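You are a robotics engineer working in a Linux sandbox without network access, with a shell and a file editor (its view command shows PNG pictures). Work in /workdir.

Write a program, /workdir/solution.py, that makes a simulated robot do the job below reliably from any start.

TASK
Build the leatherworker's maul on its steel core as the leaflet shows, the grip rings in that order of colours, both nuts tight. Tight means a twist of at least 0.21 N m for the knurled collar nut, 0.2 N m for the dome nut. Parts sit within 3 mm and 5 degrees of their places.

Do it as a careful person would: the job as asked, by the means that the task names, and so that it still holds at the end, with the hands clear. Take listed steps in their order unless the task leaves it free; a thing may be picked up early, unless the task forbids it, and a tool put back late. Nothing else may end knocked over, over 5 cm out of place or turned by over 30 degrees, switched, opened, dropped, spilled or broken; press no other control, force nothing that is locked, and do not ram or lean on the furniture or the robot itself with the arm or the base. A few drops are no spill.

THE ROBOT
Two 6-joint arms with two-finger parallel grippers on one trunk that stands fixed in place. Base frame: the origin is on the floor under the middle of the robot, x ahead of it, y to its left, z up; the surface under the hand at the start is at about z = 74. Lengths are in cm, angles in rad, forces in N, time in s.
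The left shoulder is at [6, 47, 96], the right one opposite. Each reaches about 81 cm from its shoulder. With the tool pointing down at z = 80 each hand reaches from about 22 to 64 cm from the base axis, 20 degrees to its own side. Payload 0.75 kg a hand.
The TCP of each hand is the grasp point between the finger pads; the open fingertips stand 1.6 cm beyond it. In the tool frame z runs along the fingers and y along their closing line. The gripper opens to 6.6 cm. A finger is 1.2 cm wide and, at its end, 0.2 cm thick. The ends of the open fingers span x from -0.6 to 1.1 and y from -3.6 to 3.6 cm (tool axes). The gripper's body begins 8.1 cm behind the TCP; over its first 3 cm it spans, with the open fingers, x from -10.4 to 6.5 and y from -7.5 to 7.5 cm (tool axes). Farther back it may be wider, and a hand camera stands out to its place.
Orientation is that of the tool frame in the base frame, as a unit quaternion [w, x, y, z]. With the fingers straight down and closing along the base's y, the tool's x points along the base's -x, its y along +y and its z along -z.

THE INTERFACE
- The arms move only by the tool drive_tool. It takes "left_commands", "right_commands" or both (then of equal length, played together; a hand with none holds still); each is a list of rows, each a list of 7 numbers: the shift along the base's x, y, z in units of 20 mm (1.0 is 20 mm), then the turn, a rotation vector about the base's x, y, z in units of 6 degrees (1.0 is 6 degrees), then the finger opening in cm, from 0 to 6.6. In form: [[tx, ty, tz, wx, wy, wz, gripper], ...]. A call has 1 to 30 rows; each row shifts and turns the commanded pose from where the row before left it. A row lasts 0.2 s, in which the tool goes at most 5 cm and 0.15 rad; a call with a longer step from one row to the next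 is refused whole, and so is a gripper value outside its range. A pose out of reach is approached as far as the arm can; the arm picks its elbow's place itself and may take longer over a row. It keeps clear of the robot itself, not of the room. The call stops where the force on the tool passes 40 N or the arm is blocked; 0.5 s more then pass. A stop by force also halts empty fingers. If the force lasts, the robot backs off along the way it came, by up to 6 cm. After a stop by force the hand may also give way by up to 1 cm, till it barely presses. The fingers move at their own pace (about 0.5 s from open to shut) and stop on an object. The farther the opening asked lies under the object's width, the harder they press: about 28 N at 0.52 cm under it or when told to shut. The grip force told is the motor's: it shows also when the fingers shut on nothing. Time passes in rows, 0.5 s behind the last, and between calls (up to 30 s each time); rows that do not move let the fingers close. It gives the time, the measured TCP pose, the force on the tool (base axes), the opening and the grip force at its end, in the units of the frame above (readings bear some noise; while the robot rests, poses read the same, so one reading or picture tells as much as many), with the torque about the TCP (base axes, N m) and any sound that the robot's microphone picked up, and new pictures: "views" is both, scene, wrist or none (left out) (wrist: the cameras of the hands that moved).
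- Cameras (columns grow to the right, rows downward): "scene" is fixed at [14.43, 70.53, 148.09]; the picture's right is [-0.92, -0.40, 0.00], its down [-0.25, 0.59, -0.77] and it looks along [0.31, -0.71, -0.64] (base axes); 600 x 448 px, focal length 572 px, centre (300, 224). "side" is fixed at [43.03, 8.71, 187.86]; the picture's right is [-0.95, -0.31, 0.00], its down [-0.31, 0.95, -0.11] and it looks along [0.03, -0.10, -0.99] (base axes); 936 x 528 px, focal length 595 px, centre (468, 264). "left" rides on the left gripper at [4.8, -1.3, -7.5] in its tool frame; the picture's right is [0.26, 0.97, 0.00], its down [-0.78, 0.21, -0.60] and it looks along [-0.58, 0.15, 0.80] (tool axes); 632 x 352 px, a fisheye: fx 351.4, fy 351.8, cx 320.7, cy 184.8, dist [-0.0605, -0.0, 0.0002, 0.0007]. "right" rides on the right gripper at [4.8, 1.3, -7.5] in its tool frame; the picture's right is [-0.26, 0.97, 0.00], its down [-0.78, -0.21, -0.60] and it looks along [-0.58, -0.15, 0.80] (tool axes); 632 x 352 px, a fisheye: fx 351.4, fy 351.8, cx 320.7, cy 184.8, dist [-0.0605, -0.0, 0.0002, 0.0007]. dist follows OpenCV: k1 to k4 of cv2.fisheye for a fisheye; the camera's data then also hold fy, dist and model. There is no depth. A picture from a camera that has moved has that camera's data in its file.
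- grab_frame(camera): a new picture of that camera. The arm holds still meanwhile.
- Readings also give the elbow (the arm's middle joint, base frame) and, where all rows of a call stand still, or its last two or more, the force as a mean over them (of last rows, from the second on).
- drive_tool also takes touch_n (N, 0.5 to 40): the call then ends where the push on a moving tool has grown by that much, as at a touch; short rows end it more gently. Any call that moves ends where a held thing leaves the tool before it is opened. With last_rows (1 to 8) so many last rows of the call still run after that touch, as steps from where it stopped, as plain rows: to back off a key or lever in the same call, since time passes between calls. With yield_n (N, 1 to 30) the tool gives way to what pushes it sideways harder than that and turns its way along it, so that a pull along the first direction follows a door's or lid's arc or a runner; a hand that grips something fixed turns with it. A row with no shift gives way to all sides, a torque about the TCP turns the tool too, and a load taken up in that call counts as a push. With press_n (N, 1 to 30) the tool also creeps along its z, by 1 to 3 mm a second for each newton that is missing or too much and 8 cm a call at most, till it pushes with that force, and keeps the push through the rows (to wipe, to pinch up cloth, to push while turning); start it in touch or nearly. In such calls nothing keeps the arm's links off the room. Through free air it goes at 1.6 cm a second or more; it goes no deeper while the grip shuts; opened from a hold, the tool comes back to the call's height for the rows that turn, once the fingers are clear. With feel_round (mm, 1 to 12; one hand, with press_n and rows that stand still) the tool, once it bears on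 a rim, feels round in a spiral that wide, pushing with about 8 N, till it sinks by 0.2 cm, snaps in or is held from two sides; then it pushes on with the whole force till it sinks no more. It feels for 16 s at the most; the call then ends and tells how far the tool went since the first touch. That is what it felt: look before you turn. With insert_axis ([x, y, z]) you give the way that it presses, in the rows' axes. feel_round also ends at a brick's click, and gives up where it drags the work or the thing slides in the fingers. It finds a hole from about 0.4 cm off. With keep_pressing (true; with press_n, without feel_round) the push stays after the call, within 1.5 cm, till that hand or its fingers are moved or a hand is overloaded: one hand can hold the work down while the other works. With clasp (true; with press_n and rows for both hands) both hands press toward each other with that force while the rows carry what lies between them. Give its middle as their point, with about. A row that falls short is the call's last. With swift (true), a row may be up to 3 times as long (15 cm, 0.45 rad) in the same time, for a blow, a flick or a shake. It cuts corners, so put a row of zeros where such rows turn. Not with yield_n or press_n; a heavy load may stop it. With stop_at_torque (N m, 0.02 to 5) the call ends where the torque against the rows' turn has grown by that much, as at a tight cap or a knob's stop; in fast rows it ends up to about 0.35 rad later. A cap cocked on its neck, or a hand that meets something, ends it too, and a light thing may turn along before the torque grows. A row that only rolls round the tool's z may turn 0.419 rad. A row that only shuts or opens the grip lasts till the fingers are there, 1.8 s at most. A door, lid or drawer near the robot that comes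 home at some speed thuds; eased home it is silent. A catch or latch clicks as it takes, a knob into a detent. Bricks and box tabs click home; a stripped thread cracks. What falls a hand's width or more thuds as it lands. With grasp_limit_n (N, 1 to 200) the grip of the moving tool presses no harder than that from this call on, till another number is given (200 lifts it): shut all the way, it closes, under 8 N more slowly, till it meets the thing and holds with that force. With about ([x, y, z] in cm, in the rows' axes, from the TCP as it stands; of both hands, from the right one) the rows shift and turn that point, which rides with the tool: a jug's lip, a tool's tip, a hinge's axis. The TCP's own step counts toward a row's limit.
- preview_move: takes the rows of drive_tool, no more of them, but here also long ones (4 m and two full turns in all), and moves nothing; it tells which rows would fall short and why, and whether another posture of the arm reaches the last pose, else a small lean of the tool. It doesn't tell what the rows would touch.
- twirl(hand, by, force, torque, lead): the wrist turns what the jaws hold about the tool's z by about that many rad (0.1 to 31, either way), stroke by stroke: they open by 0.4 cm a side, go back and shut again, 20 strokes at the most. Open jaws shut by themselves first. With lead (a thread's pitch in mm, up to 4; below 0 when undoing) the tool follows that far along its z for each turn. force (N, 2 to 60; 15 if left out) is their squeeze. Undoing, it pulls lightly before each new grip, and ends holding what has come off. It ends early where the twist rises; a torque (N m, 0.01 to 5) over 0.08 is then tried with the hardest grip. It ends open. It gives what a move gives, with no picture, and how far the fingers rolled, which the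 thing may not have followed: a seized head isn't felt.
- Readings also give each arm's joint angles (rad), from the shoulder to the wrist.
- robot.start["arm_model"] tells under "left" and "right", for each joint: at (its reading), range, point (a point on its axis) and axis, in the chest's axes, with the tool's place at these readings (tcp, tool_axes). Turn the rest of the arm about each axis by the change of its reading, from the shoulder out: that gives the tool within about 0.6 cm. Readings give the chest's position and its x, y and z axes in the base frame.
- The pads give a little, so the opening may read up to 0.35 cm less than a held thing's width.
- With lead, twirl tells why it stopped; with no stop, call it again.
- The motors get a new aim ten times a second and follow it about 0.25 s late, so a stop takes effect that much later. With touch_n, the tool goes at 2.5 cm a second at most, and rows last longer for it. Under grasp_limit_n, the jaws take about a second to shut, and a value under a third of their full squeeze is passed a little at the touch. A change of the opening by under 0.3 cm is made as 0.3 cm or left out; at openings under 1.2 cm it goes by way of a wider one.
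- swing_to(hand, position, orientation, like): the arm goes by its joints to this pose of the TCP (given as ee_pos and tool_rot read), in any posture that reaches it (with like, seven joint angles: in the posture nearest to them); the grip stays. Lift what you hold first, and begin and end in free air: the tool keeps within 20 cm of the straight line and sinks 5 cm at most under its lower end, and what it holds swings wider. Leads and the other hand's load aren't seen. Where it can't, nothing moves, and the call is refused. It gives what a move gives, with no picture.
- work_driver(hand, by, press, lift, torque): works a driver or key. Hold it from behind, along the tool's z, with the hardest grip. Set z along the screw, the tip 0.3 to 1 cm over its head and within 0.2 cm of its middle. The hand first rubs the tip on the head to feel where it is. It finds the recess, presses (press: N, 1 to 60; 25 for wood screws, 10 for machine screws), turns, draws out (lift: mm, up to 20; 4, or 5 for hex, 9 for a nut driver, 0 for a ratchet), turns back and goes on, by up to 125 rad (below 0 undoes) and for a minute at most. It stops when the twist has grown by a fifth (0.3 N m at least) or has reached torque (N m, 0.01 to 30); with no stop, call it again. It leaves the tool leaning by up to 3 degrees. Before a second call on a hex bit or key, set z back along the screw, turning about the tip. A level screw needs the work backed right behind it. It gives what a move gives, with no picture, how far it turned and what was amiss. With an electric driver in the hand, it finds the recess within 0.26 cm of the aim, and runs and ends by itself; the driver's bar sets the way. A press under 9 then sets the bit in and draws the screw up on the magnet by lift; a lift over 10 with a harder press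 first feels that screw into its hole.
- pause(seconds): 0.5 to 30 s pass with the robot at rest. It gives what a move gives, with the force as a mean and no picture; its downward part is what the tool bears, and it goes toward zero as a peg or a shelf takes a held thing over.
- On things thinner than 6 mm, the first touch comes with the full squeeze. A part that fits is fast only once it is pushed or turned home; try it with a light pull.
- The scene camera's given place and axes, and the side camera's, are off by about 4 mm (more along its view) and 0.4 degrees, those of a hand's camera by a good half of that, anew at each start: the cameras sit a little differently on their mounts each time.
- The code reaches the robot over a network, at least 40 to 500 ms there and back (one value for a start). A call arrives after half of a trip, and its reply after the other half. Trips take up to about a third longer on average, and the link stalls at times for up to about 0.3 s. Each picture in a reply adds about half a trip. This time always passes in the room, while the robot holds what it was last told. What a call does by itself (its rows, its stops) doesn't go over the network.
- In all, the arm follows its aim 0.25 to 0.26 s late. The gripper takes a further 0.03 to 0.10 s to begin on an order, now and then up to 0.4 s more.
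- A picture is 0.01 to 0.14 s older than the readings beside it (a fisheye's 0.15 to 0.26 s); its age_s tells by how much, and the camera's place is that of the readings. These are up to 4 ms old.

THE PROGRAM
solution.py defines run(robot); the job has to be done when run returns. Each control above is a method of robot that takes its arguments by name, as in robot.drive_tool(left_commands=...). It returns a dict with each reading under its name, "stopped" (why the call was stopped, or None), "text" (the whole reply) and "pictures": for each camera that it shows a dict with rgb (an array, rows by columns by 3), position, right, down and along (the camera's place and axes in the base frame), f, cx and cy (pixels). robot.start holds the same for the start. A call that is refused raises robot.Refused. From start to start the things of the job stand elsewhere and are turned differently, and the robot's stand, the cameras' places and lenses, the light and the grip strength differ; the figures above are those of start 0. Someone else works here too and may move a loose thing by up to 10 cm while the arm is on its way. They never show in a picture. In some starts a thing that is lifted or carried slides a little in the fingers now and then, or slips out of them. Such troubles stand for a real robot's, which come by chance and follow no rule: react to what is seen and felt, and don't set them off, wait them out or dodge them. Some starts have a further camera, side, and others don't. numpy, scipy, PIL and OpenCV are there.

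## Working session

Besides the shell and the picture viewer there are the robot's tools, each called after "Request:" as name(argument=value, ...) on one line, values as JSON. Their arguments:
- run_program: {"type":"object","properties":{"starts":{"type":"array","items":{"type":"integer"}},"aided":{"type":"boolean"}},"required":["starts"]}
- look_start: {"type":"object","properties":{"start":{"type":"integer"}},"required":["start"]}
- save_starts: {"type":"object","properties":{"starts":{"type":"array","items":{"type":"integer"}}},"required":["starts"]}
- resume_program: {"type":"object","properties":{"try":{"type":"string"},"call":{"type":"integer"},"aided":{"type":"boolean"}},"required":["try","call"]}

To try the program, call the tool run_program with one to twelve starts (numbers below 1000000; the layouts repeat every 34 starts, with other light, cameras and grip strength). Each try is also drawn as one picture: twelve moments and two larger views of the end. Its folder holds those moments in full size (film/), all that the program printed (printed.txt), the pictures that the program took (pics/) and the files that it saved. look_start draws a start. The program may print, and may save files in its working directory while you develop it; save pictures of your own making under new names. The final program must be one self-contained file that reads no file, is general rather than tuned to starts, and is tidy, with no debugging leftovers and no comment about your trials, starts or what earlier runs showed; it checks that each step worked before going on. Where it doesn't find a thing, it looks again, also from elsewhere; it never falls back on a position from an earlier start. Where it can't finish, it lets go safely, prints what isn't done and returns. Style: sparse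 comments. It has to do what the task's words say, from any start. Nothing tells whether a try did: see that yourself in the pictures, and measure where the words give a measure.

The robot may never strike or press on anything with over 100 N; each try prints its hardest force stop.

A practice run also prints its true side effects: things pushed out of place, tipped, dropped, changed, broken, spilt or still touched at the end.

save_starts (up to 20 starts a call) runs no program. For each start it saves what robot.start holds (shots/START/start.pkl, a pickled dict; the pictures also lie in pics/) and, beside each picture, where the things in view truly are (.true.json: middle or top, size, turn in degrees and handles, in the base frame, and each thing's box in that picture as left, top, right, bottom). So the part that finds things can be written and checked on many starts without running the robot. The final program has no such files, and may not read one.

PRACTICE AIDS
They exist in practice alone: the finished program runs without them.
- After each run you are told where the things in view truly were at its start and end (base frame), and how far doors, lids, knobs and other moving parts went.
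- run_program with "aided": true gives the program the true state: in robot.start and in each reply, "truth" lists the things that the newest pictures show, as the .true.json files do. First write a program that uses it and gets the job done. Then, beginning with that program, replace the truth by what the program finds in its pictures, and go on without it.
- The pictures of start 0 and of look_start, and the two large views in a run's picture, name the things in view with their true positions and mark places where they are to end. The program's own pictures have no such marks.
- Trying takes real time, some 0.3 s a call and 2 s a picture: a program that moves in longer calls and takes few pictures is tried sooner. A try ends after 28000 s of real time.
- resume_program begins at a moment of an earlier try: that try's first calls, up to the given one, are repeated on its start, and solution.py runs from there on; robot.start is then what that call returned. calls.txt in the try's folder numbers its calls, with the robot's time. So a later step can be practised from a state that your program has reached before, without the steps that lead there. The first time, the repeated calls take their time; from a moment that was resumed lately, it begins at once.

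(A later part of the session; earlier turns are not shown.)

```bash
cd /workdir && cat src/arm.py src/world.py
```

```text
class Trouble(Exception):
    """Something that ends the job."""


class Mishap(Trouble):
    """Something that another attempt may mend."""


def jacobian(q):
    """Joint axes and, for each, the TCP's motion per radian."""
    A = rz(q[0]) @ ry(q[1])
    B = A @ ry(q[2])
    C = B @ rz(q[3]) @ ry(q[4])
    elbow = A @ [ELBOW_OFFSET, 0, UPPER]
    wrist = elbow + B[:, 2] * FOREARM
    axes = np.array([UP, A[:, 1], A[:, 1], B[:, 2], C[:, 1], C[:, 2]])
    points = np.array([0 * UP, 0 * UP, elbow, wrist, wrist, wrist])
    return np.vstack([np.cross(axes, wrist + C[:, 2] * HAND - points).T, axes.T])


def gravity(q):
    """Rough weight torque on the shoulder and the elbow, N m."""
    upper = ELBOW_OFFSET * np.cos(q[1]) + UPPER * np.sin(q[1])
    fore = FOREARM * np.sin(q[1] + q[2])
    hand = (ry(q[1] + q[2]) @ rz(q[3]) @ ry(q[4]))[0, 2]
    elbow = 0.75 * fore / 2 + 0.85 * (fore + 9 * hand)
    return 0.0981 * np.array([0, elbow + 2.1 * upper, elbow, 0, 0, 0])


TOUCH, BEARING = 18, 7
PACE = np.array([0.1, 0.1, 0.12, 0.25, 0.2, 0.25])


class Arm:
    """One arm, driven in joint space against its dead bands.

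    calib holds what the pictures tell of its errors: joint offsets, base shift, hand shift, camera turn.
    The servo model (dead band of each joint, band and sag per N m, place of the commanded pose) is a Kalman filter.
    """

    def __init__(self, robot, name):
        self.robot, self.name = robot, name
        self.side = 1 if name == "left" else -1
        self.signs = np.array([-self.side, 1, 1, -self.side, 1, -self.side])
        self.shoulder = np.round(robot.start["chest position"], 1) + robot.start["arm_model"][name]["point"][1]
        self.calib = Block(np.zeros(15), [0.02] * 3 + [0.05] * 3 + [0.6] * 6 + [0.005] * 3)
        self.pad_shift, self.grip, self.held, self.white = np.zeros(3), OPEN, None, WHITE
        self.read(robot.start)
        self.aim = self.read_pose
        self.q_aim, self.heading = self.q.copy(), np.zeros(6)
        self.servo = np.array([3, 10, 8, 4, 4.5, 3.5, 1.4, 3.4, 2.4]) * 1e-3
        self.cov = np.diag(np.r_[[0.8] * 3, [0.02] * 3, np.array([1.5, 3, 3, 1.5, 1.5, 2, 0.5, 0.7, 0.7]) * 1e-3] ** 2)

    def read(self, reply):
        w, x, y, z = reply[self.name + "_tool_rot"]
        self.read_pose = np.array(reply[self.name + "_ee_pos"]), Rotation.from_quat([x, y, z, w]).as_matrix()
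        self.q = np.delete(reply[self.name + "_joint angles"], 2) * self.signs
        self.width, self.force = reply[self.name + "_width"], np.array(reply[self.name + "_force"])
        self.torque, self.squeeze = np.array(reply[self.name + "_wrist_torque"]), reply[self.name + "_finger_force"]
        self.reply = reply

    def misfit(self, kind):
        """How much wider the fingers stand than they do round such a part."""
        return self.width + 0.12 - 2 * kind.radius

    def correction(self, q, calib):
        """The turn and shift that take what is read to ride on the hand to where it truly is."""
        p0, R0 = fk(self.shoulder, q)
        p1, R1 = fk(self.shoulder + calib[6:9], q + calib[:6])
        turn = R1 @ R0.T
        return turn, p1 + R1 @ calib[9:12] - turn @ p0

    def pose(self):
        turn, shift = self.correction(self.q, self.calib.x)
        R = turn @ self.read_pose[1]
        return turn @ self.read_pose[0] + shift + R @ self.pad_shift, R

    def forward(self, q):
        p, R = fk(self.shoulder + self.calib.x[6:9], q + self.calib.x[:6])
        return p + R @ (self.calib.x[9:12] + self.pad_shift), R

    def solve(self, p, R, near=None):
        q = ik(self.shoulder + self.calib.x[6:9], p - R @ (self.calib.x[9:12] + self.pad_shift), R, near)
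        if q is None:
            return None
        q = q - self.calib.x[:6]
        return q if (q > LOW).all() and (q < HIGH).all() else None

    def lag_terms(self, q, heading):
        g = gravity(q)
        terms = np.zeros((6, 9))
        terms[:, :6] = -np.diag(heading)
        terms[1, 6], terms[1, 7], terms[2, 8] = -heading[1] * abs(g[1]), g[1], g[2]
        return terms

    def lead(self, q, heading):
        """The joint command that brings the joints to q when they last moved that way."""
        return q - self.lag_terms(q, heading) @ self.servo

    def learn(self, moved):
        J = jacobian(self.q_aim)
        J[3:] = self.aim[1].T @ J[3:]
        terms = self.lag_terms(self.q, self.heading)
        error = self.q - self.q_aim - terms @ self.servo
        self.cov += np.diag(np.r_[[0.01] * 3, [2e-4] * 3, [5e-5] * 9] ** 2)
        if not moved.any():
            return
        H = np.c_[np.linalg.pinv(J, 1e-4), terms][moved]
        S = H @ self.cov @ H.T + np.eye(moved.sum()) * 0.003 ** 2
        error = error[moved]
        S *= max(1, error @ np.linalg.solve(S, error) / (4 * moved.sum()))
        gain = self.cov @ H.T @ np.linalg.inv(S)
        self.cov -= gain @ H @ self.cov
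        x = gain @ error
        self.servo += x[6:]
        self.set_aim(self.aim[0] + x[:3], self.aim[1] @ rot(x[3:6]))

    def set_aim(self, p, R):
        q = ik(self.shoulder, p, R, self.q_aim)
        self.aim, self.q_aim = (p, R), self.q_aim if q is None else q

    def send(self, commands, free=True, still=1, **options):
        """Play joint commands as rows. Gives why the call stopped, or None."""
        rows, (p, R), q = [], self.aim, self.q_aim
        for q in commands:
            (p0, R0), (p, R) = (p, R), fk(self.shoulder, q)
            shift, turn = p - p0, rotvec(R @ R0.T)
            count = int(max(np.linalg.norm(shift) / 4.5, np.linalg.norm(turn) / 0.145)) + 1
            rows += [[*(shift / 2 / count), *(np.degrees(turn) / 6 / count), self.grip]] * count
        rows += [[0] * 6 + [self.grip]] * still
        before = self.q
        for k in range(0, len(rows), 30):
            part = [[float(v) for v in row] for row in rows[k:k + 30]]
            self.read(self.robot.drive_tool(**{self.name + "_commands": part}, **options))
            if self.reply["stopped"] or "out of reach" in self.reply["text"]:
                log("  cut", self.reply["stopped"] or self.reply["text"][self.reply["text"].find("out of reach"):][:140], self.q, q)
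                self.restart(self.q if self.reply["stopped"] else self.lead(self.q, self.heading), 1)
                return self.reply["stopped"]
        self.aim, self.q_aim = (p, R), q
        if abs(self.q - q).max() > 0.15:
            log("  astray", self.q, q)
            self.q_aim = self.q
            self.set_aim(p, R)
        elif free:
            self.learn(self.driven & (abs(self.q - before) > 0.004))
        return None

    def restart(self, q, doubt):
        """The commanded pose has been set anew, to these joint positions."""
        self.aim, self.q_aim = fk(self.shoulder, q), q
        self.cov[:6], self.cov[:, :6] = 0, 0
        self.cov[:6, :6] = np.diag([0.5 * doubt] * 3 + [0.015 * doubt] * 3) ** 2

    def swing(self, q):
        self.heading = np.where(abs(q - self.q) > 0.005, np.sign(q - self.q), self.heading)
        command = self.lead(q, self.heading)
        p, R = fk(self.shoulder, command)
        try:
            self.read(self.robot.swing_to(hand=self.name, position=p.tolist(),
                                          orientation=np.roll(Rotation.from_matrix(R).as_quat(), 1).tolist(),
                                          like=np.insert(command * self.signs, 2, 0).tolist()))
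        except self.robot.Refused:
            log("  refused", self.q, q)
            return self.follow([q])
        log("  swing", self.q, q, self.reply["stopped"])
        self.restart(*((self.q, 1) if self.reply["stopped"] else (command, 0.1)))
        return self.reply["stopped"]

    def travel(self, path, **options):
        """Follow a way through free air. Rows may flip the wrist at its dead point, so the arm swings across that."""
        ahead = []
        for a, b in zip([self.q] + path, path):
            way = np.linspace(a, b, 60)
            dead = way[abs(way[:, 4]) < 0.15]
            if len(dead):
                stopped = self.follow(ahead + [dead[0]], still=0) or self.swing(dead[-1])
                if stopped:
                    return stopped
                ahead = []
            ahead.append(b)
        return self.follow(ahead, **options)

    def follow(self, path, pace=1.0, **options):
        """Go through these joint positions, leading each joint by its dead band."""
        commands, q, run = [], self.q, np.zeros(6)
        for goal in path:
            distance = np.linalg.norm(fk(0, goal)[0] - fk(0, q)[0])
            count = int(max(abs((goal - q) / PACE).max(), distance / 3.5) / pace) + 1
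            step = (goal - q) / count
            for k in range(count):
                heading = np.where(abs(step) > 3e-4, np.sign(step), self.heading)
                run = np.where(heading == self.heading, run, 0) + abs(step)
                self.heading = heading
                commands.append(self.lead(q + step * (k + 1), heading))
            q = goal
        self.driven = run > 0.012
        return self.send(commands, **options)

    def nudge(self, dq, **options):
        """Turn the joints by a little; those asked for next to nothing stay stuck where they are."""
        active = abs(dq) > 5e-4
        self.heading = np.where(active, np.sign(dq), self.heading)
        onward, anew = self.q_aim + dq, self.lead(self.q + dq, 0.75 * self.heading)
        goal = np.where((onward - anew) * self.heading > 0, onward, anew)
        self.driven = active
        return self.send([np.where(active, goal, self.q_aim)], **options)

    def settle(self, p, R, tolerance=(0.1, 0.1, 0.1), angle=0.02, tries=8, **options):
        """Creep up on a pose until it is met within the tolerances."""
        scale = np.r_[tolerance, [angle] * 3]
        for k in range(tries + 1):
            at, axes = self.pose()
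            error = np.r_[p - at, rotvec(R @ axes.T)] / scale
            if max(np.linalg.norm(error[:2]), abs(error[2]), np.linalg.norm(error[3:])) < 1:
                return True
            if k == tries or options and self.force[2] > BEARING:
                break
            J = jacobian(self.q) / scale[:, None]
            cost = np.diag([150, 250, 200, 40, 40, 40]) * 0.5
            dq = np.linalg.lstsq(np.vstack([J, cost]), np.r_[error, np.zeros(6)], rcond=None)[0]
            if self.nudge(dq, **options):
                break
        return False

    def set_grip(self, width, **options):
        self.grip = float(np.clip(width, 0, OPEN))
        return self.send([], free=False, **options)

    def camera(self, told, q, calib):
        turn, shift = self.correction(q, calib)
        return turn @ told.R @ rot(calib[12:]), turn @ told.c + shift

    def find_pads(self, views):
        """The fingertips' true place before the camera, from their corners in pictures of the open hand."""
        light, cam = np.exp(np.max([v.light for v in views], 0)), views[-1].cam
        p, R = self.pose()
        corners = p + ([0.9, 0, 1.42] + np.outer([-0.5, 0.5], [0, self.width, 0])) @ R.T
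        steps, seen = np.arange(-48, 48, 0.25), []
        for corner, uv in zip(corners, cam.project(corners)):
            down, inward = cam.project(corner + 0.1 * np.array([R[:, 0], unit(corners.mean(0) - corner)])) - uv
            patch = uv + np.stack(np.meshgrid(steps, steps), -1)
            shade = sample(light, patch)
            dark = shade < np.percentile(shade, 4) + 0.2
            label = cv2.connectedComponents(dark.astype(np.uint8))[1]
            finger = patch[label == np.bincount(label[dark]).argmax()]
            ahead = finger @ unit(unit(down) + 0.5 * unit(inward))
            seen.append(finger[ahead > ahead.max() - 0.5].mean(0))
        shift = np.zeros(3)
        for _ in range(3):
            A = slopes(cam, np.repeat(corners + shift, 2, 0), np.tile(np.eye(2), (2, 1)))
            miss = (seen - cam.project(corners + shift)).ravel()
            shift += np.linalg.lstsq(A, miss, rcond=None)[0]
        found = abs(miss).max() < 6 and np.linalg.norm(shift) < 1.8
        self.pad_shift = self.pad_shift + found * shift @ R
        return found


BOARD_HALF = np.array([14.0, 38.0])
ROD, SHANK, FLANGE_TOP, SHANK_TOP, CORE_TOP = 0.4, 0.6, 1.0, 9.5, 21.6


def grid(x0, x1, y0, y1, z, step):
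    x, y = np.meshgrid(np.arange(x0, x1, step), np.arange(y0, y1, step), indexing="ij")
    return np.dstack([x, y, np.full_like(x, z, float)])


def board_rim(step):
    """Points along the board's upper edge, anticlockwise, and the edge's direction there."""
    corners = np.c_[BOARD_HALF * [(1, 1), (-1, 1), (-1, -1), (1, -1), (1, 1)], np.zeros(5)]
    sides = [np.linspace(a, b, int(np.linalg.norm(b - a) / step) + 2)[1:-1] for a, b in zip(corners, corners[1:])]
    return np.vstack(sides), np.vstack([[unit(side[1] - side[0])] * len(side) for side in sides])


class World:
    """What the pictures tell: board, core and parts, fitted together with the errors of arms and cameras."""

    def __init__(self):
        self.views, self.parts, self.stack, self.seat = [], [], [], FLANGE_TOP
        self.board = self.core = self.leaflet = None

    def adjust(self, views=None, rounds=3):
        """Bundle adjustment over the survey. With views of its own, the mounts' errors stay as they are."""
        slack = 1 if views is None else 0
        views = [v for v in views or self.views if v.sightings]
        if not views:
            return
        blocks = list(dict.fromkeys(b for v in views for b in (v.mount.calib, v.wobble, *v.sightings)))
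        ends = np.cumsum([len(b.x) for b in blocks])
        slots = {b: np.arange(e - len(b.x), e) for b, e in zip(blocks, ends)}
        tie = np.concatenate([b.spread for b in blocks]) ** -2.0
        moves = []
        for v in views:
            R0, c0 = v.place(v.mount.calib.x)
            steps = [v.place(v.mount.calib.x + 1e-4 * e) for e in np.eye(len(v.mount.calib.x))]
            moves.append(slack * np.array([np.r_[c - c0, (R @ R0.T)[[2, 0, 1], [1, 2, 0]]] for R, c in steps]).T / 1e-4)
        for _ in range(rounds):
            H, g = np.diag(tie), tie * np.concatenate([b.guess - b.x for b in blocks])
            for v, move in zip(views, moves):
                for mark, (local, uv, n, sigma) in v.sightings.items():
                    P = mark.points(local)
                    miss, G = ((uv - v.cam.project(P)) * n).sum(1), slopes(v.cam, P, n)
                    own = -np.c_[G, np.cross(P - v.cam.c, G)]
                    J = np.c_[own @ move, own, G, np.cross(P - mark.x[:3], G)]
                    w = sigma ** -2.0 / (1 + (miss / sigma / 2.5) ** 2)
                    k = np.r_[slots[v.mount.calib], slots[v.wobble], slots[mark]]
                    H[np.ix_(k, k)] += (J.T * w) @ J
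                    g[k] += (J.T * w) @ miss
            step = np.linalg.solve(H, g)
            for b in blocks:
                if slack or all(b is not v.mount.calib for v in views):
                    b.x = b.x + step[slots[b]]
            for v in self.views if slack else views:
                v.update()

    def find_board(self):
        P = grid(10, 100, -80, 70, BOARD, 1.0)
        total, count = 0, 0.5
        for v in self.views:
            uv = v.cam.project(P)
            shown = v.shows(uv)
            total, count = total + (v.like("pale", uv) - v.like("mat", uv)) * shown, count + shown
        found = []
        for yaw in np.radians(np.arange(-45, 45, 3)):
            over = (abs(grid(-45, 46, -45, 46, 0, 1.0) @ rz(yaw))[..., :2] - BOARD_HALF).max(2)
            match = cv2.filter2D(total / count, -1, (over < 0) * 1.5 - (over < 4), borderType=cv2.BORDER_CONSTANT)
            found.append((match.max(), yaw, P.reshape(-1, 3)[match.argmax()]))
        score, yaw, middle = max(found, key=lambda f: f[0])
        if score < 0.8 * BOARD_HALF.prod():
            raise Trouble("the board isn't found")
        self.board = Block([*middle, 0, 0, yaw], [5, 5, 0.005, 1e-4, 1e-4, 0.1])

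    def off_board(self, P):
        """How far points lie beyond the board's edge; below zero on it."""
        return (abs((np.asarray(P) - self.board.x[:3]) @ rz(self.board.x[5]))[..., :2] - BOARD_HALF).max(-1)

    def swivel(self, arm):
        """A first guess of the wrist's errors: the offsets that lay the board best into its pictures."""
        rng = np.random.default_rng(0)
        clouds = []
        for v in [v for v in self.views if v.mount is arm]:
            uv = rng.uniform(0, 1, (1500, 2)) * v.size
            P = v.cam.on_level(uv, BOARD)
            keep = v.shows(uv) & (abs(self.off_board(P)) < 6) & (v.cam.ray(uv)[:, 2] < -0.3)
            clouds.append((v, v.cam.ray(uv[keep]) @ v.cam.R, (v.like("pale", uv) - v.like("mat", uv))[keep]))

        def match(x):
            total = 0
            for v, rays, pale in clouds:
                R, c = v.place(x)
                d = rays @ R.T
                total -= pale @ np.clip(self.off_board(c + d * (BOARD - c[2]) / d[:, 2:]), -1, 1)
            return total
        for step in (0.04, 0.04, 0.02, 0.01):
            trials = [arm.calib.x + np.r_[0, 0, 0, step * (np.array(k) - 1), np.zeros(9)] for k in np.ndindex(3, 3, 3)]
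            arm.calib.x = max(trials, key=match)
        for v in self.views:
            v.update()

    def sight_board(self, view, span, sigma=1.0):
        local, along = board_rim(1.5)
        along = along @ rz(self.board.x[5]).T
        P = self.board.points(local)
        uv, n = normals(view.cam, P, (along, np.cross(along, UP)))
        t = np.arange(-span - 1, span + 1.1, 0.5)
        line, m = uv[:, None] + t[:, None] * n[:, None], n[:, None]
        gate = view.like("pale", line - 2.5 * m) * view.like("pale", line - 5 * m) * (1 - view.like("pale", line + 2.5 * m))
        e = view.edge(line, m)
        off, at, real = crest(t, gate * np.minimum(e, 0.08), e)
        uv = uv + off[:, None] * n
        keep = real & (gate[at] > 0.5) & (e[at] > 0.02) & view.shows(uv) & view.inside(uv, 6)
        keep &= (view.cam.c[2] - BOARD > 0.25 * np.linalg.norm(P - view.cam.c, axis=1))
        view.sightings[self.board] = local[keep], uv[keep], n[keep], sigma * 1.5

    def calibrate(self, arms):
        self.find_board()
        for arm in arms:
            self.swivel(arm)
        for span in (24, 14, 7, 3):
            for v in self.views:
                self.sight_board(v, span if v.mount in arms else span / 2 + 1, span / 6 + 0.3)
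            self.adjust()

    def build_up(self, kinds):
        """Take these parts to be in their places on the core."""
        self.stack, self.seat = [], FLANGE_TOP
        for kind in kinds:
            self.stack.append(Fit(kind, self.core.points((self.seat + kind.half) * UP), rot(self.core.x[3:])[:, 2]))
            self.seat += 2 * kind.half

    def surface(self, P):
        return np.where(self.off_board(P) < 0, BOARD, MAT)

    def within(self, P):
        """How far points keep from the leaflet, the shelf over it, the walls and the robot's own stand."""
        x, y, z = np.transpose(P)
        leaflet = (self.leaflet + 0.45 * (z - MAT) - x) * 0.91
        shelf = np.maximum(self.leaflet - 4 - x, 110 - z)
        return np.min([leaflet, shelf, 58 - abs(y - self.board.x[1]) + 30 * (y > 0), np.maximum(x - 19, z - 86)], 0)

    def find_leaflet(self):
        """The leaflet's foot is the nearest long pale edge on the mat behind the board."""
        P = grid(self.board.x[0] + BOARD_HALF[0] + 2.5, 95, self.board.x[1] - 50, self.board.x[1] + 35, MAT, 0.25)
        pale = self.overlay(self.views, P, lambda v, uv: v.like("pale", uv)) > 0.6
        rows = np.flatnonzero(pale.sum(1) > 40)
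        if not len(rows):
            raise Trouble("the leaflet isn't found")
        self.leaflet = P[rows[0], 0, 0]

    def overlay(self, views, P, measure):
        """A measure laid from the pictures onto these points and averaged, near and steep views counting most."""
        total, count = 0, 1e-4
        for v in views:
            uv, d = v.cam.project(P), v.cam.c - P
            weight = v.shows(uv) * np.clip(d[..., 2] / (d * d).sum(-1) - 0.005, 0.001, 0.03)
            total, count = total + weight * measure(v, uv), count + weight
        return (total / count).astype(np.float32)

    def find_core(self):
        P = grid(20, 85, -65, 55, BOARD + 0.7, 0.25)
        wood = self.overlay(self.views, P, lambda v, uv: v.like("beige", uv)) * (self.off_board(P) < 0)
        r = np.linalg.norm(grid(-5, 5.1, -5, 5.1, 0, 0.25), axis=2)
        rim, rest = abs(r - 3.25) < 0.35, (r < 2.3) | (abs(r - 4.6) < 0.3)
        match = cv2.filter2D(wood, -1, rim / rim.sum() - rest / rest.sum())
        if match.max() < 0.2:
            raise Trouble("the core isn't found")
        x, y, _ = P.reshape(-1, 3)[match.argmax()]
        self.core = Block([x, y, BOARD, 0, 0, 0], [1, 1, 0.02, 0.03, 0.03, 1e-4])
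        for span in (0.6, 0.3, 0.15):
            for v in self.views:
                self.sight_core(v, span)
            self.adjust()

    def sight_core(self, view, span, low=1.5, high=CORE_TOP - 0.3):
        """The two edges of the bare core between these heights, within span cm of where it is thought to be."""
        cam = view.cam
        heights = np.arange(low, high, 0.25 if high - low > 8 else 0.1)
        heights = heights[abs(heights - SHANK_TOP + 0.5) > 1]
        axis = rot(self.core.x[3:])[:, 2]
        side = unit(np.cross(axis, self.core.x[:3] - cam.c))
        radii = np.where(heights < SHANK_TOP, SHANK, ROD)
        local = np.outer(heights, UP) + np.array([-1, 1])[:, None, None] * np.outer(radii, side @ rot(self.core.x[3:]))
        P = self.core.points(local)
        uv, n = normals(cam, P, (axis, side))
        keep = view.shows(uv).all(0) & (abs(cam.ray(uv) @ axis) < 0.93).all(0)
        view.sightings.pop(self.core, None)
        if keep.sum() < 6:
            return 0
        local, uv, n, P = local[:, keep], uv[:, keep], n[:, keep], P[:, keep]
        scale = cam.f[0] / np.linalg.norm(P[0] - cam.c, axis=1)
        ends = np.arange(-span, span, 0.7 / scale.max())
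        share = np.linspace(0, 1, keep.sum())
        lines = (ends[:, None, None] * share + ends[:, None] * (1 - share)).reshape(-1, len(share)) * scale
        e = view.edge(uv + lines[:, None, :, None] * n, n)
        uv = uv + lines[np.sqrt((e / (e + 0.04)).prod(1)).sum(1).argmax()][:, None] * n
        t = np.arange(-2, 2.1, 0.5)
        e = view.edge(uv[:, :, None] + t[:, None] * n[:, :, None], n[:, :, None]).reshape(-1, len(t))
        off, at, real = crest(t, e * np.exp(-t * t / 2), e)
        off = off.reshape(2, -1)
        good = (real & (e[at] > 0.02)).reshape(2, -1).all(0) & (abs(off[0] - off[1]) < 1.6)
        if good.sum() >= 4:
            uv = uv + off[..., None] * n
            view.sightings[self.core] = *(a[:, good].reshape(2 * good.sum(), -1) for a in (local, uv, n)), 1.8
        return good.mean()

    def views_of(self, P, views, count=6):
        def worth(v):
            d = v.cam.c - P
            about = v.cam.project(P + np.array([[0, 0, 0], [2, 0, 0], [-2, 0, 0], [0, 2, 0], [0, -2, 0]]))
            shown = v.shows(about)
            return shown.mean() ** 2 * (shown.sum() > 2) * v.cam.f[0] / (d @ d) * d[2] ** 0.5 * (d @ d) ** 0.25
        ranked = sorted(((worth(v), k) for k, v in enumerate(views)), reverse=True)
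        return [views[k] for w, k in ranked[:count] if w > 0]

    def candidates(self, views):
        """Places that stand out in a part's colour, by colour."""
        P = grid(22, 80, -62, 50, 0, 0.4)
        off = self.off_board(P)
        P[..., 2] = self.surface(P)

        def pale(v, uv):
            light, like = sample(v.light, uv), v.like("pale", uv)
            plain = ((like > 0.6) & (off < -0.4) & v.shows(uv)).astype(np.float32) + 1e-4
            for _ in range(2):
                usual = cv2.blur(light * plain, (35, 35)) / cv2.blur(plain, (35, 35))
                plain = plain / (1 + ((light - usual) / 0.08) ** 2)
            odd = np.clip(abs(light - usual) / 0.12 - 0.25, 0, 1)
            return like * np.where(off > 0.4, 1, odd * (off < -0.4))
        found = {}
        for colour in sorted({k.colour for k in KINDS.values()}):
            if colour == "pale":
                hull, size = self.overlay(views, P, pale), 3.5
            else:
                hull, size = self.overlay(views, P + 0.7 * UP, lambda v, uv: v.like(colour, uv)), 2.2
            hull[np.linalg.norm(P[..., :2] - self.core.x[:2], axis=2) < 4.3] = 0
            peak = cv2.GaussianBlur(hull, (0, 0), size) - 0.8 * cv2.GaussianBlur(hull, (0, 0), 3 * size)
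            tops = (peak > 0.1) & (peak >= cv2.dilate(peak, np.ones((9, 9))))
            found[colour] = P[tops][np.argsort(-peak[tops])[:16]]
        return found

    def rests(self, kind, P, unusual):
        """Middles and axes that a part at rest about here may have, with how sure its height and axis then are."""
        off, x, y = self.off_board(P), *P[:2]
        levels = [z for z, there in ((BOARD, off < 1.2), (MAT, off > kind.radius - 1.8)) if there]
        if unusual:
            turns = np.arange(0, 2 * np.pi if kind is DOME else np.pi, np.pi / 8)
            poses = [(z + kind.radius, rz(a)[0], 30, 0.05) for z in levels for a in turns]
        else:
            poses = [(z + kind.half, way, 100, 0.001) for z in levels for way in ((UP, -UP) if kind is DOME else (UP,))]
        if -1.2 < off < kind.radius + 1.5 and unusual == (kind is DOME):
            out = unit([self.off_board(P + d) - off for d in np.eye(3) * 0.01])
            poses += [(MAT + kind.radius * np.sin(a) + kind.half * np.cos(a), UP * np.cos(a) + out * np.sin(a), 3, 0.05)
                      for a in (0.3, 0.5, 0.75)]
        return [(np.array([x, y, z]), axis, np.diag([0.3, 0.3, sure]), spread) for z, axis, sure, spread in poses]

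    def examine(self, kind, P, views, unusual):
        reach = {HEAD: 3.3, PLATE: 1.5}.get(kind, 0.75)
        shifts = grid(-reach, reach + 0.01, -reach, reach + 0.01, 0, 0.15).reshape(-1, 3)
        tried = []
        for centre, axis, *ties in self.rests(kind, P, unusual):
            score = 0
            for v in views[:4]:
                Q, n, role = outline(v.cam, kind, centre, axis, 24)
                uv = v.cam.project(Q) + (v.cam.project(centre + shifts) - v.cam.project(centre))[:, None]
                score = score + evidence(v, kind, uv, n, role)[0].mean(1)
            tried.append((score.max(), centre + shifts[score.argmax()], axis, *ties))
        tried.sort(key=lambda t: -t[0])
        return [fit_part(views, kind, *t[1:], (4, 3, 2, 1.5)) for t in tried[:3] if t[0] > 0.7 * tried[0][0]]

    def identify(self, P, views, kinds):
        """Fits of these kinds about a place; a part counts as lying on its side only if that fits clearly better."""
        near = self.views_of(P, views)
        fits = [f for kind in kinds if near for f in self.examine(kind, P, near, False)]
        best = max([f.score for f in fits], default=1)
        if best < 0.5:
            fits += [f for kind in kinds for f in self.examine(kind, P, near, True) if f.score > 1.15 * best]
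        return fits

    def detect(self, views, kinds):
        """The best fit among these kinds at each place that stands out."""
        fits = [f for colour, places in self.candidates(views).items() for P in places
                for f in self.identify(P, views, [k for k in kinds if k.colour == colour])]
        if HEAD in kinds and not any(f.kind is HEAD and f.score > 0.4 for f in fits):
            everywhere = grid(25, self.leaflet, -58, 48, BOARD, 6.0).reshape(-1, 3)
            fits += [f for P in everywhere for f in self.identify(P, views, [HEAD])]
        best = []
        for f in sorted(fits, key=lambda f: -f.score):
            apart = all(np.linalg.norm(f.centre - g.centre) > 0.7 * (f.kind.radius + g.kind.radius) for g in best)
            if f.score > 0.1 and apart and self.within(f.centre) > 0.8:
                best.append(f)
        return best

    def take_stock(self, views, wanted):
        """The loose parts: of each kind as many of the best fits as are still to be put on."""
        self.parts = []
        for fit in self.detect(views, list(dict.fromkeys(wanted))):
            if fit.score > 0.33 and sum(part.kind is fit.kind for part in self.parts) < wanted.count(fit.kind):
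                self.parts.append(fit)
            log("  stock", fit in self.parts, fit.kind.name, fit.centre, fit.axis, fit.score)

    def refind(self, part, view):
        """A part that stands flat, from one close picture."""
        kind, axis, cam = part.kind, UP * np.sign(part.axis[2]), view.cam
        level = kind.half + (BOARD if self.off_board(part.centre) < 0.7 else MAT)
        start = cam.on_level(cam.project(slide(view, kind, np.r_[part.centre[:2], level], axis, 21)), level)
        fit = fit_part([view], kind, start, axis, np.diag([0.3, 0.3, 6]), 0.002)
        fit.centre = cam.on_level(cam.project(fit.centre), level)
        return fit
```

```bash
cd /workdir && cat src/vis.py; ls runs | tail -20; grep -v '^      T\|^   \[' runs/023_start94/log.txt | grep -n "stock True\|core \[\|fetch\|MISHAP\|Mishap\|END" | head -80
```

```text
def drum(radius, height, bevel):
    h = height / 2
    return [(radius - bevel, -h), (radius, bevel - h), (radius, h - bevel), (radius - bevel, h)]


class Kind:
    """A round part: its rims (radius, height over its middle), its bore and its colour."""

    def __init__(self, name, rims, bore, colour, pitch=None):
        self.name, self.rims, self.bore, self.colour, self.pitch = name, np.array(rims), bore, colour, pitch
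        self.radius, self.half = self.rims[:, 0].max(), self.rims[-1, 1]


DOME_RIMS = [(1.2, -1.05), (1.31, -0.94), (1.31, 0), (1.17, 0.45), (0.84, 0.8), (0.33, 1.0), (0.05, 1.05)]
KINDS = {k.name: k for k in [
    Kind("head", drum(2.8, 6.6, 0.16), 0.66, "pale"),
    Kind("plate", drum(2.3, 0.8, 0.07), 0.65, "pale"),
    Kind("collar nut", drum(1.63, 1.4, 0.13), 0.61, "brass", 0.175),
    Kind("black ring", drum(1.5, 1.1, 0.06), 0.46, "black"),
    Kind("brown ring", drum(1.6, 1.1, 0.06), 0.46, "brown"),
    Kind("beige ring", drum(1.7, 1.1, 0.06), 0.46, "beige"),
    Kind("red ring", drum(1.7, 1.1, 0.06), 0.46, "red"),
    Kind("pommel", drum(1.8, 0.9, 0.2), 0.45, "brass"),
    Kind("dome nut", DOME_RIMS, 0.46, "brass", 0.125)]}
HEAD, PLATE, COLLAR, DOME = (KINDS[name] for name in ("head", "plate", "collar nut", "dome nut"))
SILHOUETTE, BORE, FACE = range(3)

# log lightness, log red/green, log green/blue against the board's grey: middle and spread
COLOURS = {
    "pale": ([-0.15, 0.01, 0.03], [0.42, 0.06, 0.08]),
    "mat": ([-0.65, -0.17, 0.14], [0.35, 0.05, 0.07]),
    "black": ([-1.35, 0.04, 0.0], [0.33, 0.08, 0.09]),
    "brown": ([-1.0, 0.35, 0.27], [0.3, 0.08, 0.1]),
    "beige": ([-0.35, 0.27, 0.45], [0.27, 0.06, 0.09]),
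    "red": ([-0.95, 0.78, 0.08], [0.35, 0.16, 0.1]),
    "brass": ([-0.8, 0.26, 0.92], [0.45, 0.07, 0.2])}
WHITE = np.array([172.0, 165.0, 152.0])
MAT, BOARD = 74.0, 75.2
ANGLES = np.linspace(0, 2 * np.pi, 48, endpoint=False)


def sample(image, uv):
    flat = uv.reshape(-1, 2).astype(np.float32)
    n = len(flat)
    flat = np.pad(flat, ((0, -n % 256), (0, 0))).reshape(-1, 256, 2)
    out = cv2.remap(image, flat, None, cv2.INTER_LINEAR, borderMode=cv2.BORDER_REPLICATE)
    return out.reshape(-1, *image.shape[2:])[:n].reshape(uv.shape[:-1] + image.shape[2:])


def across(axis):
    u = unit(np.cross(axis, [1.0, 0, 0] if abs(axis[0]) < 0.8 else [0, 1.0, 0]))
    return u, np.cross(axis, u)


class Block:
    """Numbers that are fitted to the pictures, each tied to a guess by its spread."""

    def __init__(self, guess, spread):
        self.guess, self.spread = np.array(guess, float), np.array(spread, float)
        self.x = self.guess.copy()

    def points(self, local):
        return self.x[:3] + np.asarray(local, float) @ rot(self.x[3:]).T


class Stand:
    """The mount of a fixed camera."""

    def __init__(self):
        self.calib, self.q, self.white = Block(np.zeros(6), [0.5] * 3 + [0.008] * 3), None, WHITE

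    def camera(self, told, q, calib):
        return rot(calib[3:]) @ told.R, told.c + calib[:3]


def board_grey(rgb, area, white):
    """The board's colour in this picture: the middle of what looks nearly white within the area."""
    pixels = np.log(rgb[area] + 1.0)
    for _ in range(3):
        d = pixels - np.log(white)
        light, red, blue = d.mean(1), d[:, 0] - d[:, 1], d[:, 1] - d[:, 2]
        pale = (light / 0.55 + red / 0.18 > -1) & (light > -0.7) & (abs(red) < 0.14) & (abs(blue) < 0.16)
        if pale.sum() > 100:
            white = np.exp(np.median(pixels[pale], 0))
    return white


class View:
    """A picture with its colour classes and edges. Its mount, an arm or a Stand, tells where the camera truly was."""

    def __init__(self, pic, mount):
        self.rgb, self.mount, self.q = pic["rgb"], mount, mount.q
        self.told = Cam({key: value for key, value in pic.items() if key != "rgb"})
        self.wobble = Block(np.zeros(6), [0.02] * 3 + [0.001] * 3)
        self.sightings, self.size = {}, np.array(self.rgb.shape[1::-1])
        self.update()
        uv = np.stack(np.meshgrid(np.arange(0, self.size[0], 4), np.arange(0, self.size[1], 4)), -1)
        P = self.cam.on_level(uv, BOARD)
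        area = (self.cam.ray(uv)[..., 2] < -0.15) & (abs(P[..., 0] - 48) < 20) & (abs(P[..., 1] + 8) < 45)
        mount.white = board_grey(self.rgb[::4, ::4], area, mount.white)
        image = cv2.GaussianBlur(self.rgb.astype(np.float32), (0, 0), 0.7) / np.float32(mount.white)
        log = np.log(image + 0.01)
        self.light = log.mean(2)
        tone = np.dstack([self.light, log[..., 0] - log[..., 1], log[..., 1] - log[..., 2]])
        cost = {c: (((tone - np.float32(m)) / np.float32(s)) ** 2).sum(2) for c, (m, s) in COLOURS.items()}
        dim = tone - np.float32([-1.6, 0.25, 0.75])
        cost["brass"] = np.minimum(cost["brass"], 2 + ((dim / np.float32([0.4, 0.1, 0.25])) ** 2).sum(2))
        cost["black"] = np.where((self.light < -1.5) & (tone[..., 2] < 0.4), np.minimum(cost["black"], 3), cost["black"])
        odds = {c: 1 / (1 + v / 6) ** 4 for c, v in cost.items()}
        total = sum(odds.values()) + 0.002
        self.classes = {c: (255 * v / total).astype(np.uint8) for c, v in odds.items()}
        r, g, b = cv2.split(image)
        mix = np.dstack([(r + g + b) / 3, (r - g) * 1.3, g - b])
        gx = cv2.Sobel(mix, cv2.CV_32F, 1, 0, scale=0.125)
        gy = cv2.Sobel(mix, cv2.CV_32F, 0, 1, scale=0.125)
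        level = (cv2.blur(mix[..., 0], (5, 5)) + 0.15) ** 2
        self.tensor = np.dstack([(gx * gx).sum(2) / level, (gx * gy).sum(2) / level, (gy * gy).sum(2) / level])
        gross = cv2.morphologyEx((self.light < -1.15).astype(np.uint8), cv2.MORPH_OPEN, np.ones((3, 3)))
        gross &= self.classes["black"] + self.classes["pale"] > 100
        _, label = cv2.connectedComponents(gross)
        border = np.unique(np.r_[label[0], label[-1], label[:, 0], label[:, -1]])
        self.masked = cv2.dilate(np.isin(label, border[border > 0]).astype(np.uint8), np.ones((5, 5)))

    def place(self, calib):
        return self.mount.camera(self.told, self.q, calib)

    def update(self):
        R, c = self.place(self.mount.calib.x)
        self.cam = Cam(self.told.pic, rot(self.wobble.x[3:]) @ R, c + self.wobble.x[:3])

    def like(self, colour, uv):
        return sample(self.classes[colour], uv) / 255

    def inside(self, uv, margin=2):
        return ((uv >= margin) & (uv <= self.size - 1 - margin)).all(-1)

    def shows(self, uv):
        return self.inside(uv) & (sample(self.masked, uv) == 0)

    def edge(self, uv, n):
        """Strength of an edge with normal n, less what runs across it."""
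        t = sample(self.tensor, uv)
        along = t[..., 0] * n[..., 0] ** 2 + 2 * t[..., 1] * n[..., 0] * n[..., 1] + t[..., 2] * n[..., 1] ** 2
        return np.sqrt(np.maximum(along - 3 * (t[..., 0] + t[..., 2] - along), 0))


def normals(cam, P, outward):
    """Picture normals of lines through P, given as (along, outward) directions."""
    uv = cam.project(P)
    along, out = (cam.project(P + 0.05 * np.asarray(d)) - uv for d in outward)
    n = along[..., ::-1] * [1, -1]
    n /= np.maximum(np.linalg.norm(n, axis=-1, keepdims=True), 1e-9)
    return uv, n * np.where((n * out).sum(-1, keepdims=True) < 0, -1, 1)


def crest(t, rough, fine):
    """For each row the place of the crest of fine that lies by the best of rough, its index, and whether it is one."""
    rows = np.arange(len(rough))
    k = 1 + np.argmax(rough[:, 1:-1], 1)
    for _ in range(2):
        k = np.clip(k + np.sign(np.maximum(fine[rows, k + 1], fine[rows, k]) -
                                np.maximum(fine[rows, k - 1], fine[rows, k])).astype(int), 1, len(t) - 2)
    a, b, c = fine[rows, k - 1], fine[rows, k], fine[rows, k + 1]
    off = t[k] + np.clip(0.5 * (a - c) / np.minimum(a - 2 * b + c, -1e-6), -1, 1) * (t[1] - t[0])
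    return off, (rows, k), b >= np.maximum(a, c)


def slopes(cam, P, n):
    """How far each point moves along its picture normal for a shift in the room."""
    return (((cam.project(P + 0.01 * np.eye(3)[:, None]) - cam.project(P)) * n).sum(-1) / 0.01).T


def outline(cam, kind, centre, axis, count=56):
    """Points on a part's edges, their normals in the picture, and the edge that each belongs to.

    The side of a metal part mirrors the table and may vanish against it, so the near rim of its face counts too.
    """
    u, v = across(axis)
    circle = np.outer(np.cos(ANGLES), u) + np.outer(np.sin(ANGLES), v)
    P = (kind.rims[:, 0, None, None] * circle + kind.rims[:, 1, None, None] * axis).reshape(-1, 3) + centre
    sight = unit(centre - cam.c)
    d = P - cam.c
    flat = d @ np.array(across(sight)).T / np.maximum(d @ sight, 0.5)[:, None] * 1000
    hull = cv2.convexHull(flat.astype(np.float32), returnPoints=False)[:, 0]
    hull = np.r_[hull, hull[0]]
    s = np.r_[0, np.cumsum(np.linalg.norm(np.diff(flat[hull], axis=0), axis=1))]
    at = np.linspace(0, s[-1], count, endpoint=False)
    loops = [(np.stack([np.interp(at, s, P[hull, i]) for i in range(3)], 1), slice(None), SILHOUETTE)]
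    way = -np.sign(sight @ axis)
    face = centre + way * kind.half * axis
    facing = way * axis @ unit(cam.c - face)
    if facing > 0.15 and (way < 0 or kind is not DOME):
        loops.append((face + kind.bore * circle[::3], slice(None), BORE))
        if kind is PLATE or kind.colour == "brass":
            loops.append((face + kind.rims[0, 0] * circle[::2], circle[::2] @ sight < -0.25, FACE))
    found = []
    for loop, keep, role in loops:
        uv = cam.project(loop)
        n = (np.roll(uv, -1, 0) - np.roll(uv, 1, 0))[:, ::-1] * [1, -1]
        n *= np.sign(((uv - uv.mean(0)) * n).sum()) / np.maximum(np.linalg.norm(n, axis=1, keepdims=True), 1e-9)
        found.append((loop[keep], n[keep], np.full(len(loop), role)[keep]))
    return [np.concatenate(column) for column in zip(*found)]


def evidence(view, kind, uv, n, role):
    """How well each place looks like that stretch of the part's edges, from 0 to 1, and the edge's strength."""
    e = view.edge(uv, n)
    within, beyond = view.like(kind.colour, uv - 2 * n), view.like(kind.colour, uv + 2 * n)
    darker = sample(view.light, uv + 1.5 * n) - sample(view.light, uv - 1.5 * n)
    if kind is PLATE:
        within = within + 0.7 * view.like("black", uv - 2 * n) + 0.5 * view.like("mat", uv - 2 * n)
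        beyond, darker = beyond + 0.7 * view.like("black", uv + 2 * n), abs(darker)
    gate = within if kind.colour == "pale" else np.sqrt(within) * (1 - 0.85 * beyond * (role == SILHOUETTE))
    gate = np.where(role == BORE, np.clip(darker * 8, 0, 1) * np.sqrt(beyond), gate)
    return gate * e / (e + 0.025) * view.inside(uv), e, gate


def slide(view, kind, centre, axis, reach):
    """The middle, shifted across the line of sight by up to reach pixels, at which the outline fits best."""
    cam = view.cam
    P, n, role = outline(cam, kind, centre, axis, 40)
    steps = np.arange(-reach, reach + 0.1, 1.5)
    shifts = np.stack(np.meshgrid(steps, steps), -1).reshape(-1, 1, 2)
    score = evidence(view, kind, cam.project(P) + shifts, n, role)[0].mean(1)
    best = shifts[np.argmax(score * (1 - 0.15 * (shifts[:, 0] ** 2).sum(1) / reach ** 2)), 0]
    return cam.c + cam.ray(cam.project(centre) + best) * np.linalg.norm(centre - cam.c)


class Fit:
    def __init__(self, kind, centre, axis, scores=(), seen=()):
        self.kind, self.centre, self.axis, self.scores, self.seen = kind, centre, axis, scores, seen
        self.score, self.sure = np.dot(scores, seen) / max(np.sum(seen), 0.4), False


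def trace(view, kind, centre, axis, span):
    """Look for a part's edges within span pixels of its outline."""
    P, n, role = outline(view.cam, kind, centre, axis)
    uv = view.cam.project(P)
    t = np.linspace(-span - 0.5, span + 0.5, int(4 * span) + 3)
    good, e, gate = evidence(view, kind, uv[:, None] + t[:, None] * n[:, None], n[:, None], role[:, None])
    off, at, real = crest(t, e * np.sqrt(gate) * np.exp(-0.5 * (t / span) ** 2), e)
    shown = view.inside(uv) & ((role != SILHOUETTE) | view.shows(uv + (4 if kind.colour == "black" else 1) * n))
    return P, n, off, good[at] * real * shown, shown


def fit_part(views, kind, centre, axis, sure=None, axis_spread=0.1, reach=(5, 4, 3, 2, 2, 1.5), anchor=None):
    """Fit a part's middle and axis to the edges. sure is the 3 x 3 weight that ties the middle to the anchor."""
    anchor, first_axis = centre if anchor is None else anchor, axis
    tie = np.diag([0.3, 0.3, 0.3, 1 / axis_spread, 1 / axis_spread])
    if sure is not None:
        tie[:3, :3] = sure
    for span in reach:
        traced = [trace(view, kind, centre, axis, span) for view in views]
        P, _, off, weight, shown = (np.concatenate(column) for column in zip(*traced))
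        G = np.vstack([slopes(view.cam, t[0], t[1]) for view, t in zip(views, traced)])
        uv = np.array(across(axis))
        A = np.c_[G, np.cross(P - centre, G) @ uv.T]
        pull = tie @ np.r_[anchor - centre, uv @ np.cross(axis, first_axis)]
        x = np.zeros(5)
        for scale in (span, span / 2, max(span / 3, 0.5)):
            w = np.sqrt(weight) / (1 + ((off - A @ x) / scale / 1.5) ** 2)
            x = np.linalg.lstsq(np.vstack([A * w[:, None], tie]), np.r_[off * w, pull], rcond=None)[0]
        centre, axis = centre + x[:3], rot(x[3:] @ uv) @ axis
    cuts = np.cumsum([len(t[0]) for t in traced])[:-1]
    hits = np.split(weight * np.exp(-0.5 * ((off - A @ x) / 0.8) ** 2), cuts)
    shown = np.split(shown, cuts)
    return Fit(kind, centre, axis, [h.sum() / max(s.sum(), 1) for h, s in zip(hits, shown)], [s.mean() for s in shown])
017_start60
017_start65
018_start58
019_start58
020_start65
021_start65
022_start92
022_start99
023_start68
023_start72
023_start75
023_start77
023_start80
023_start84
023_start89
023_start90
023_start91
023_start94
023_start95
023_start97
6:  stock True red ring [ 71.84 -39.17  75.75] [ 0. -0.  1.] 0.75
7:  stock True red ring [56.66 22.8  75.75] [ 0. -0.  1.] 0.69
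8:  stock True head [37.98  4.87 76.84] [ 1.    0.04 -0.  ] 0.66
9:  stock True brown ring [ 63.74 -13.4   75.75] [0. 0. 1.] 0.63
10:  stock True beige ring [ 60.26 -37.41  75.75] [ 0. -0.  1.] 0.63
11:  stock True beige ring [62.5  27.75 75.75] [ 0. -0.  1.] 0.63
12:  stock True brown ring [53.11 29.51 75.75] [0. 0. 1.] 0.63
13:  stock True pommel [ 57.78 -24.    75.65] [0. 0. 1.] 0.62
14:  stock True beige ring [43.19 20.39 75.56] [-0.65 -0.03  0.76] 0.61
15:  stock True dome nut [64.47 -3.12 76.25] [0. 0. 1.] 0.61
16:  stock True black ring [57.89 12.13 75.75] [0. 0. 1.] 0.59
17:  stock True collar nut [ 54.55 -16.63  75.9 ] [ 0. -0.  1.] 0.56
18:  stock True plate [ 47.42 -10.28  75.61] [0. 0. 1.] 0.56
19:  stock True black ring [ 52.14 -35.31  75.75] [ 0. -0.  1.] 0.56
32:core [55.99 -8.07 75.2 ] [-0.3   0.09  0.  ] 77.71 [array([ 0.24, -0.01, -0.31]), array([ 0.12, -0.14, -0.09])]
33:fetch head [37.98  4.87 76.84] [ 1.    0.04 -0.  ] right True 2.03 86.2
59:fetch plate [ 47.42 -10.28  75.61] [0. 0. 1.] right True 2.09 176.4
84:fetch collar nut [ 54.55 -16.63  75.9 ] [ 0. -0.  1.] right True 1.98 227.7
186:fetch black ring [ 52.14 -35.31  75.75] [ 0. -0.  1.] right True 1.38 805.5
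212:fetch brown ring [ 63.74 -13.4   75.75] [0. 0. 1.] right True 1.13 863.7
234:fetch beige ring [ 60.26 -37.41  75.75] [ 0. -0.  1.] right True 0.75 908.0
256:fetch red ring [ 71.84 -39.17  75.75] [ 0. -0.  1.] right True 1.69 951.0
280:fetch beige ring [62.5  27.75 75.75] [ 0. -0.  1.] left False 3.81 1009.5
287:fetch beige ring [37.    1.97 74.55] [0. 0. 1.] right True 0.61 1014.5
312:fetch red ring [56.66 22.8  75.75] [ 0. -0.  1.] left False 3.62 1104.3
319:fetch red ring [36.96  1.93 74.55] [0. 0. 1.] right True 0.61 1109.1
323:MISHAP Traceback (most recent call last):
328:    raise Mishap(f"the {kind.name} isn't where it was")
329:<run_path>.Mishap: the red ring isn't where it was
332:  stock True brown ring [53.04 29.47 75.75] [ 0. -0.  1.] 0.64
333:  stock True red ring [39.31  6.39 74.55] [ 0. -0.  1.] 0.62
334:  stock True pommel [ 57.74 -24.05  75.66] [0. 0. 1.] 0.6
335:  stock True beige ring [43.06 20.36 75.5 ] [-0.63 -0.    0.78] 0.59
336:  stock True black ring [57.81 12.03 75.75] [ 0. -0.  1.] 0.54
337:  stock True dome nut [64.39 -3.19 76.25] [0. 0. 1.] 0.52
343:fetch red ring [39.31  6.39 74.55] [ 0. -0.  1.] right True 0.6 1229.9
367:fetch beige ring [43.06 20.36 75.5 ] [-0.63 -0.    0.78] left False 4.81 1281.5
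375:MISHAP Traceback (most recent call last):
380:    raise Mishap(f"the {arm.name} arm was stopped: {stopped}")
381:<run_path>.Mishap: the left arm was stopped: stopped (left hand): the held thing left the tool; the commanded pose is now the measured one
385:  stock True brown ring [53.04 29.47 75.75] [ 0. -0.  1.] 0.64
386:  stock True pommel [ 57.74 -24.05  75.66] [0. 0. 1.] 0.58
387:  stock True black ring [57.84 12.05 75.75] [ 0. -0.  1.] 0.55
388:  stock True dome nut [64.39 -3.17 76.25] [ 0. -0.  1.] 0.52
389:  stock True beige ring [36.55  2.72 74.55] [-0.  0.  1.] 0.51
396:fetch beige ring [36.55  2.72 74.55] [-0.  0.  1.] right True 0.59 1397.7
419:fetch brown ring [53.04 29.47 75.75] [ 0. -0.  1.] left False 3.62 1447.6
426:fetch brown ring [36.97  1.94 74.55] [0. 0. 1.] right True 0.85 1452.4
449:fetch black ring [57.84 12.05 75.75] [ 0. -0.  1.] left False 3.73 1533.2
456:fetch black ring [38.96  0.   74.55] [0. 0. 1.] right True 0.86 1538.0
478:fetch pommel [ 57.74 -24.05  75.66] [0. 0. 1.] right True 0.59 1623.9
500:fetch dome nut [64.39 -3.17 76.25] [ 0. -0.  1.] None True inf 1674.0
504:MISHAP Traceback (most recent call last):
506:    self.fetch(kind)
508:  File "solution.py", line 1582, in fetch
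509:    raise Mishap(f"no hand can get at the {kind.name}")
510:<run_path>.Mishap: no hand can get at the dome nut
514:  stock True dome nut [64.39 -3.16 76.25] [ 0. -0.  1.] 0.45
519:fetch dome nut [64.39 -3.16 76.25] [ 0. -0.  1.] None True inf 1764.2
523:MISHAP Traceback (most recent call last):
525:    self.fetch(kind)
527:  File "solution.py", line 1582, in fetch
528:    raise Mishap(f"no hand can get at the {kind.name}")
529:<run_path>.Mishap: no hand can get at the dome nut
533:  stock True dome nut [64.38 -3.16 76.25] [ 0. -0.  1.] 0.46
540:fetch dome nut [64.38 -3.16 76.25] [ 0. -0.  1.] None True inf 1856.0
544:MISHAP Traceback (most recent call last):
546:    self.fetch(kind)
548:  File "solution.py", line 1582, in fetch
549:    raise Mishap(f"no hand can get at the {kind.name}")
550:<run_path>.Mishap: no hand can get at the dome nut
554:  stock True dome nut [64.41 -3.13 76.25] [0. 0. 1.] 0.47
560:fetch dome nut [64.41 -3.13 76.25] [0. 0. 1.] None True inf 1948.0
564:MISHAP Traceback (most recent call last):
566:    self.fetch(kind)
568:  File "solution.py", line 1582, in fetch
569:    raise Mishap(f"no hand can get at the {kind.name}")
570:<run_path>.Mishap: no hand can get at the dome nut
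574:  stock True dome nut [64.38 -3.13 76.25] [0. 0. 1.] 0.45
579:fetch dome nut [64.38 -3.13 76.25] [0. 0. 1.] None True inf 2040.0
```

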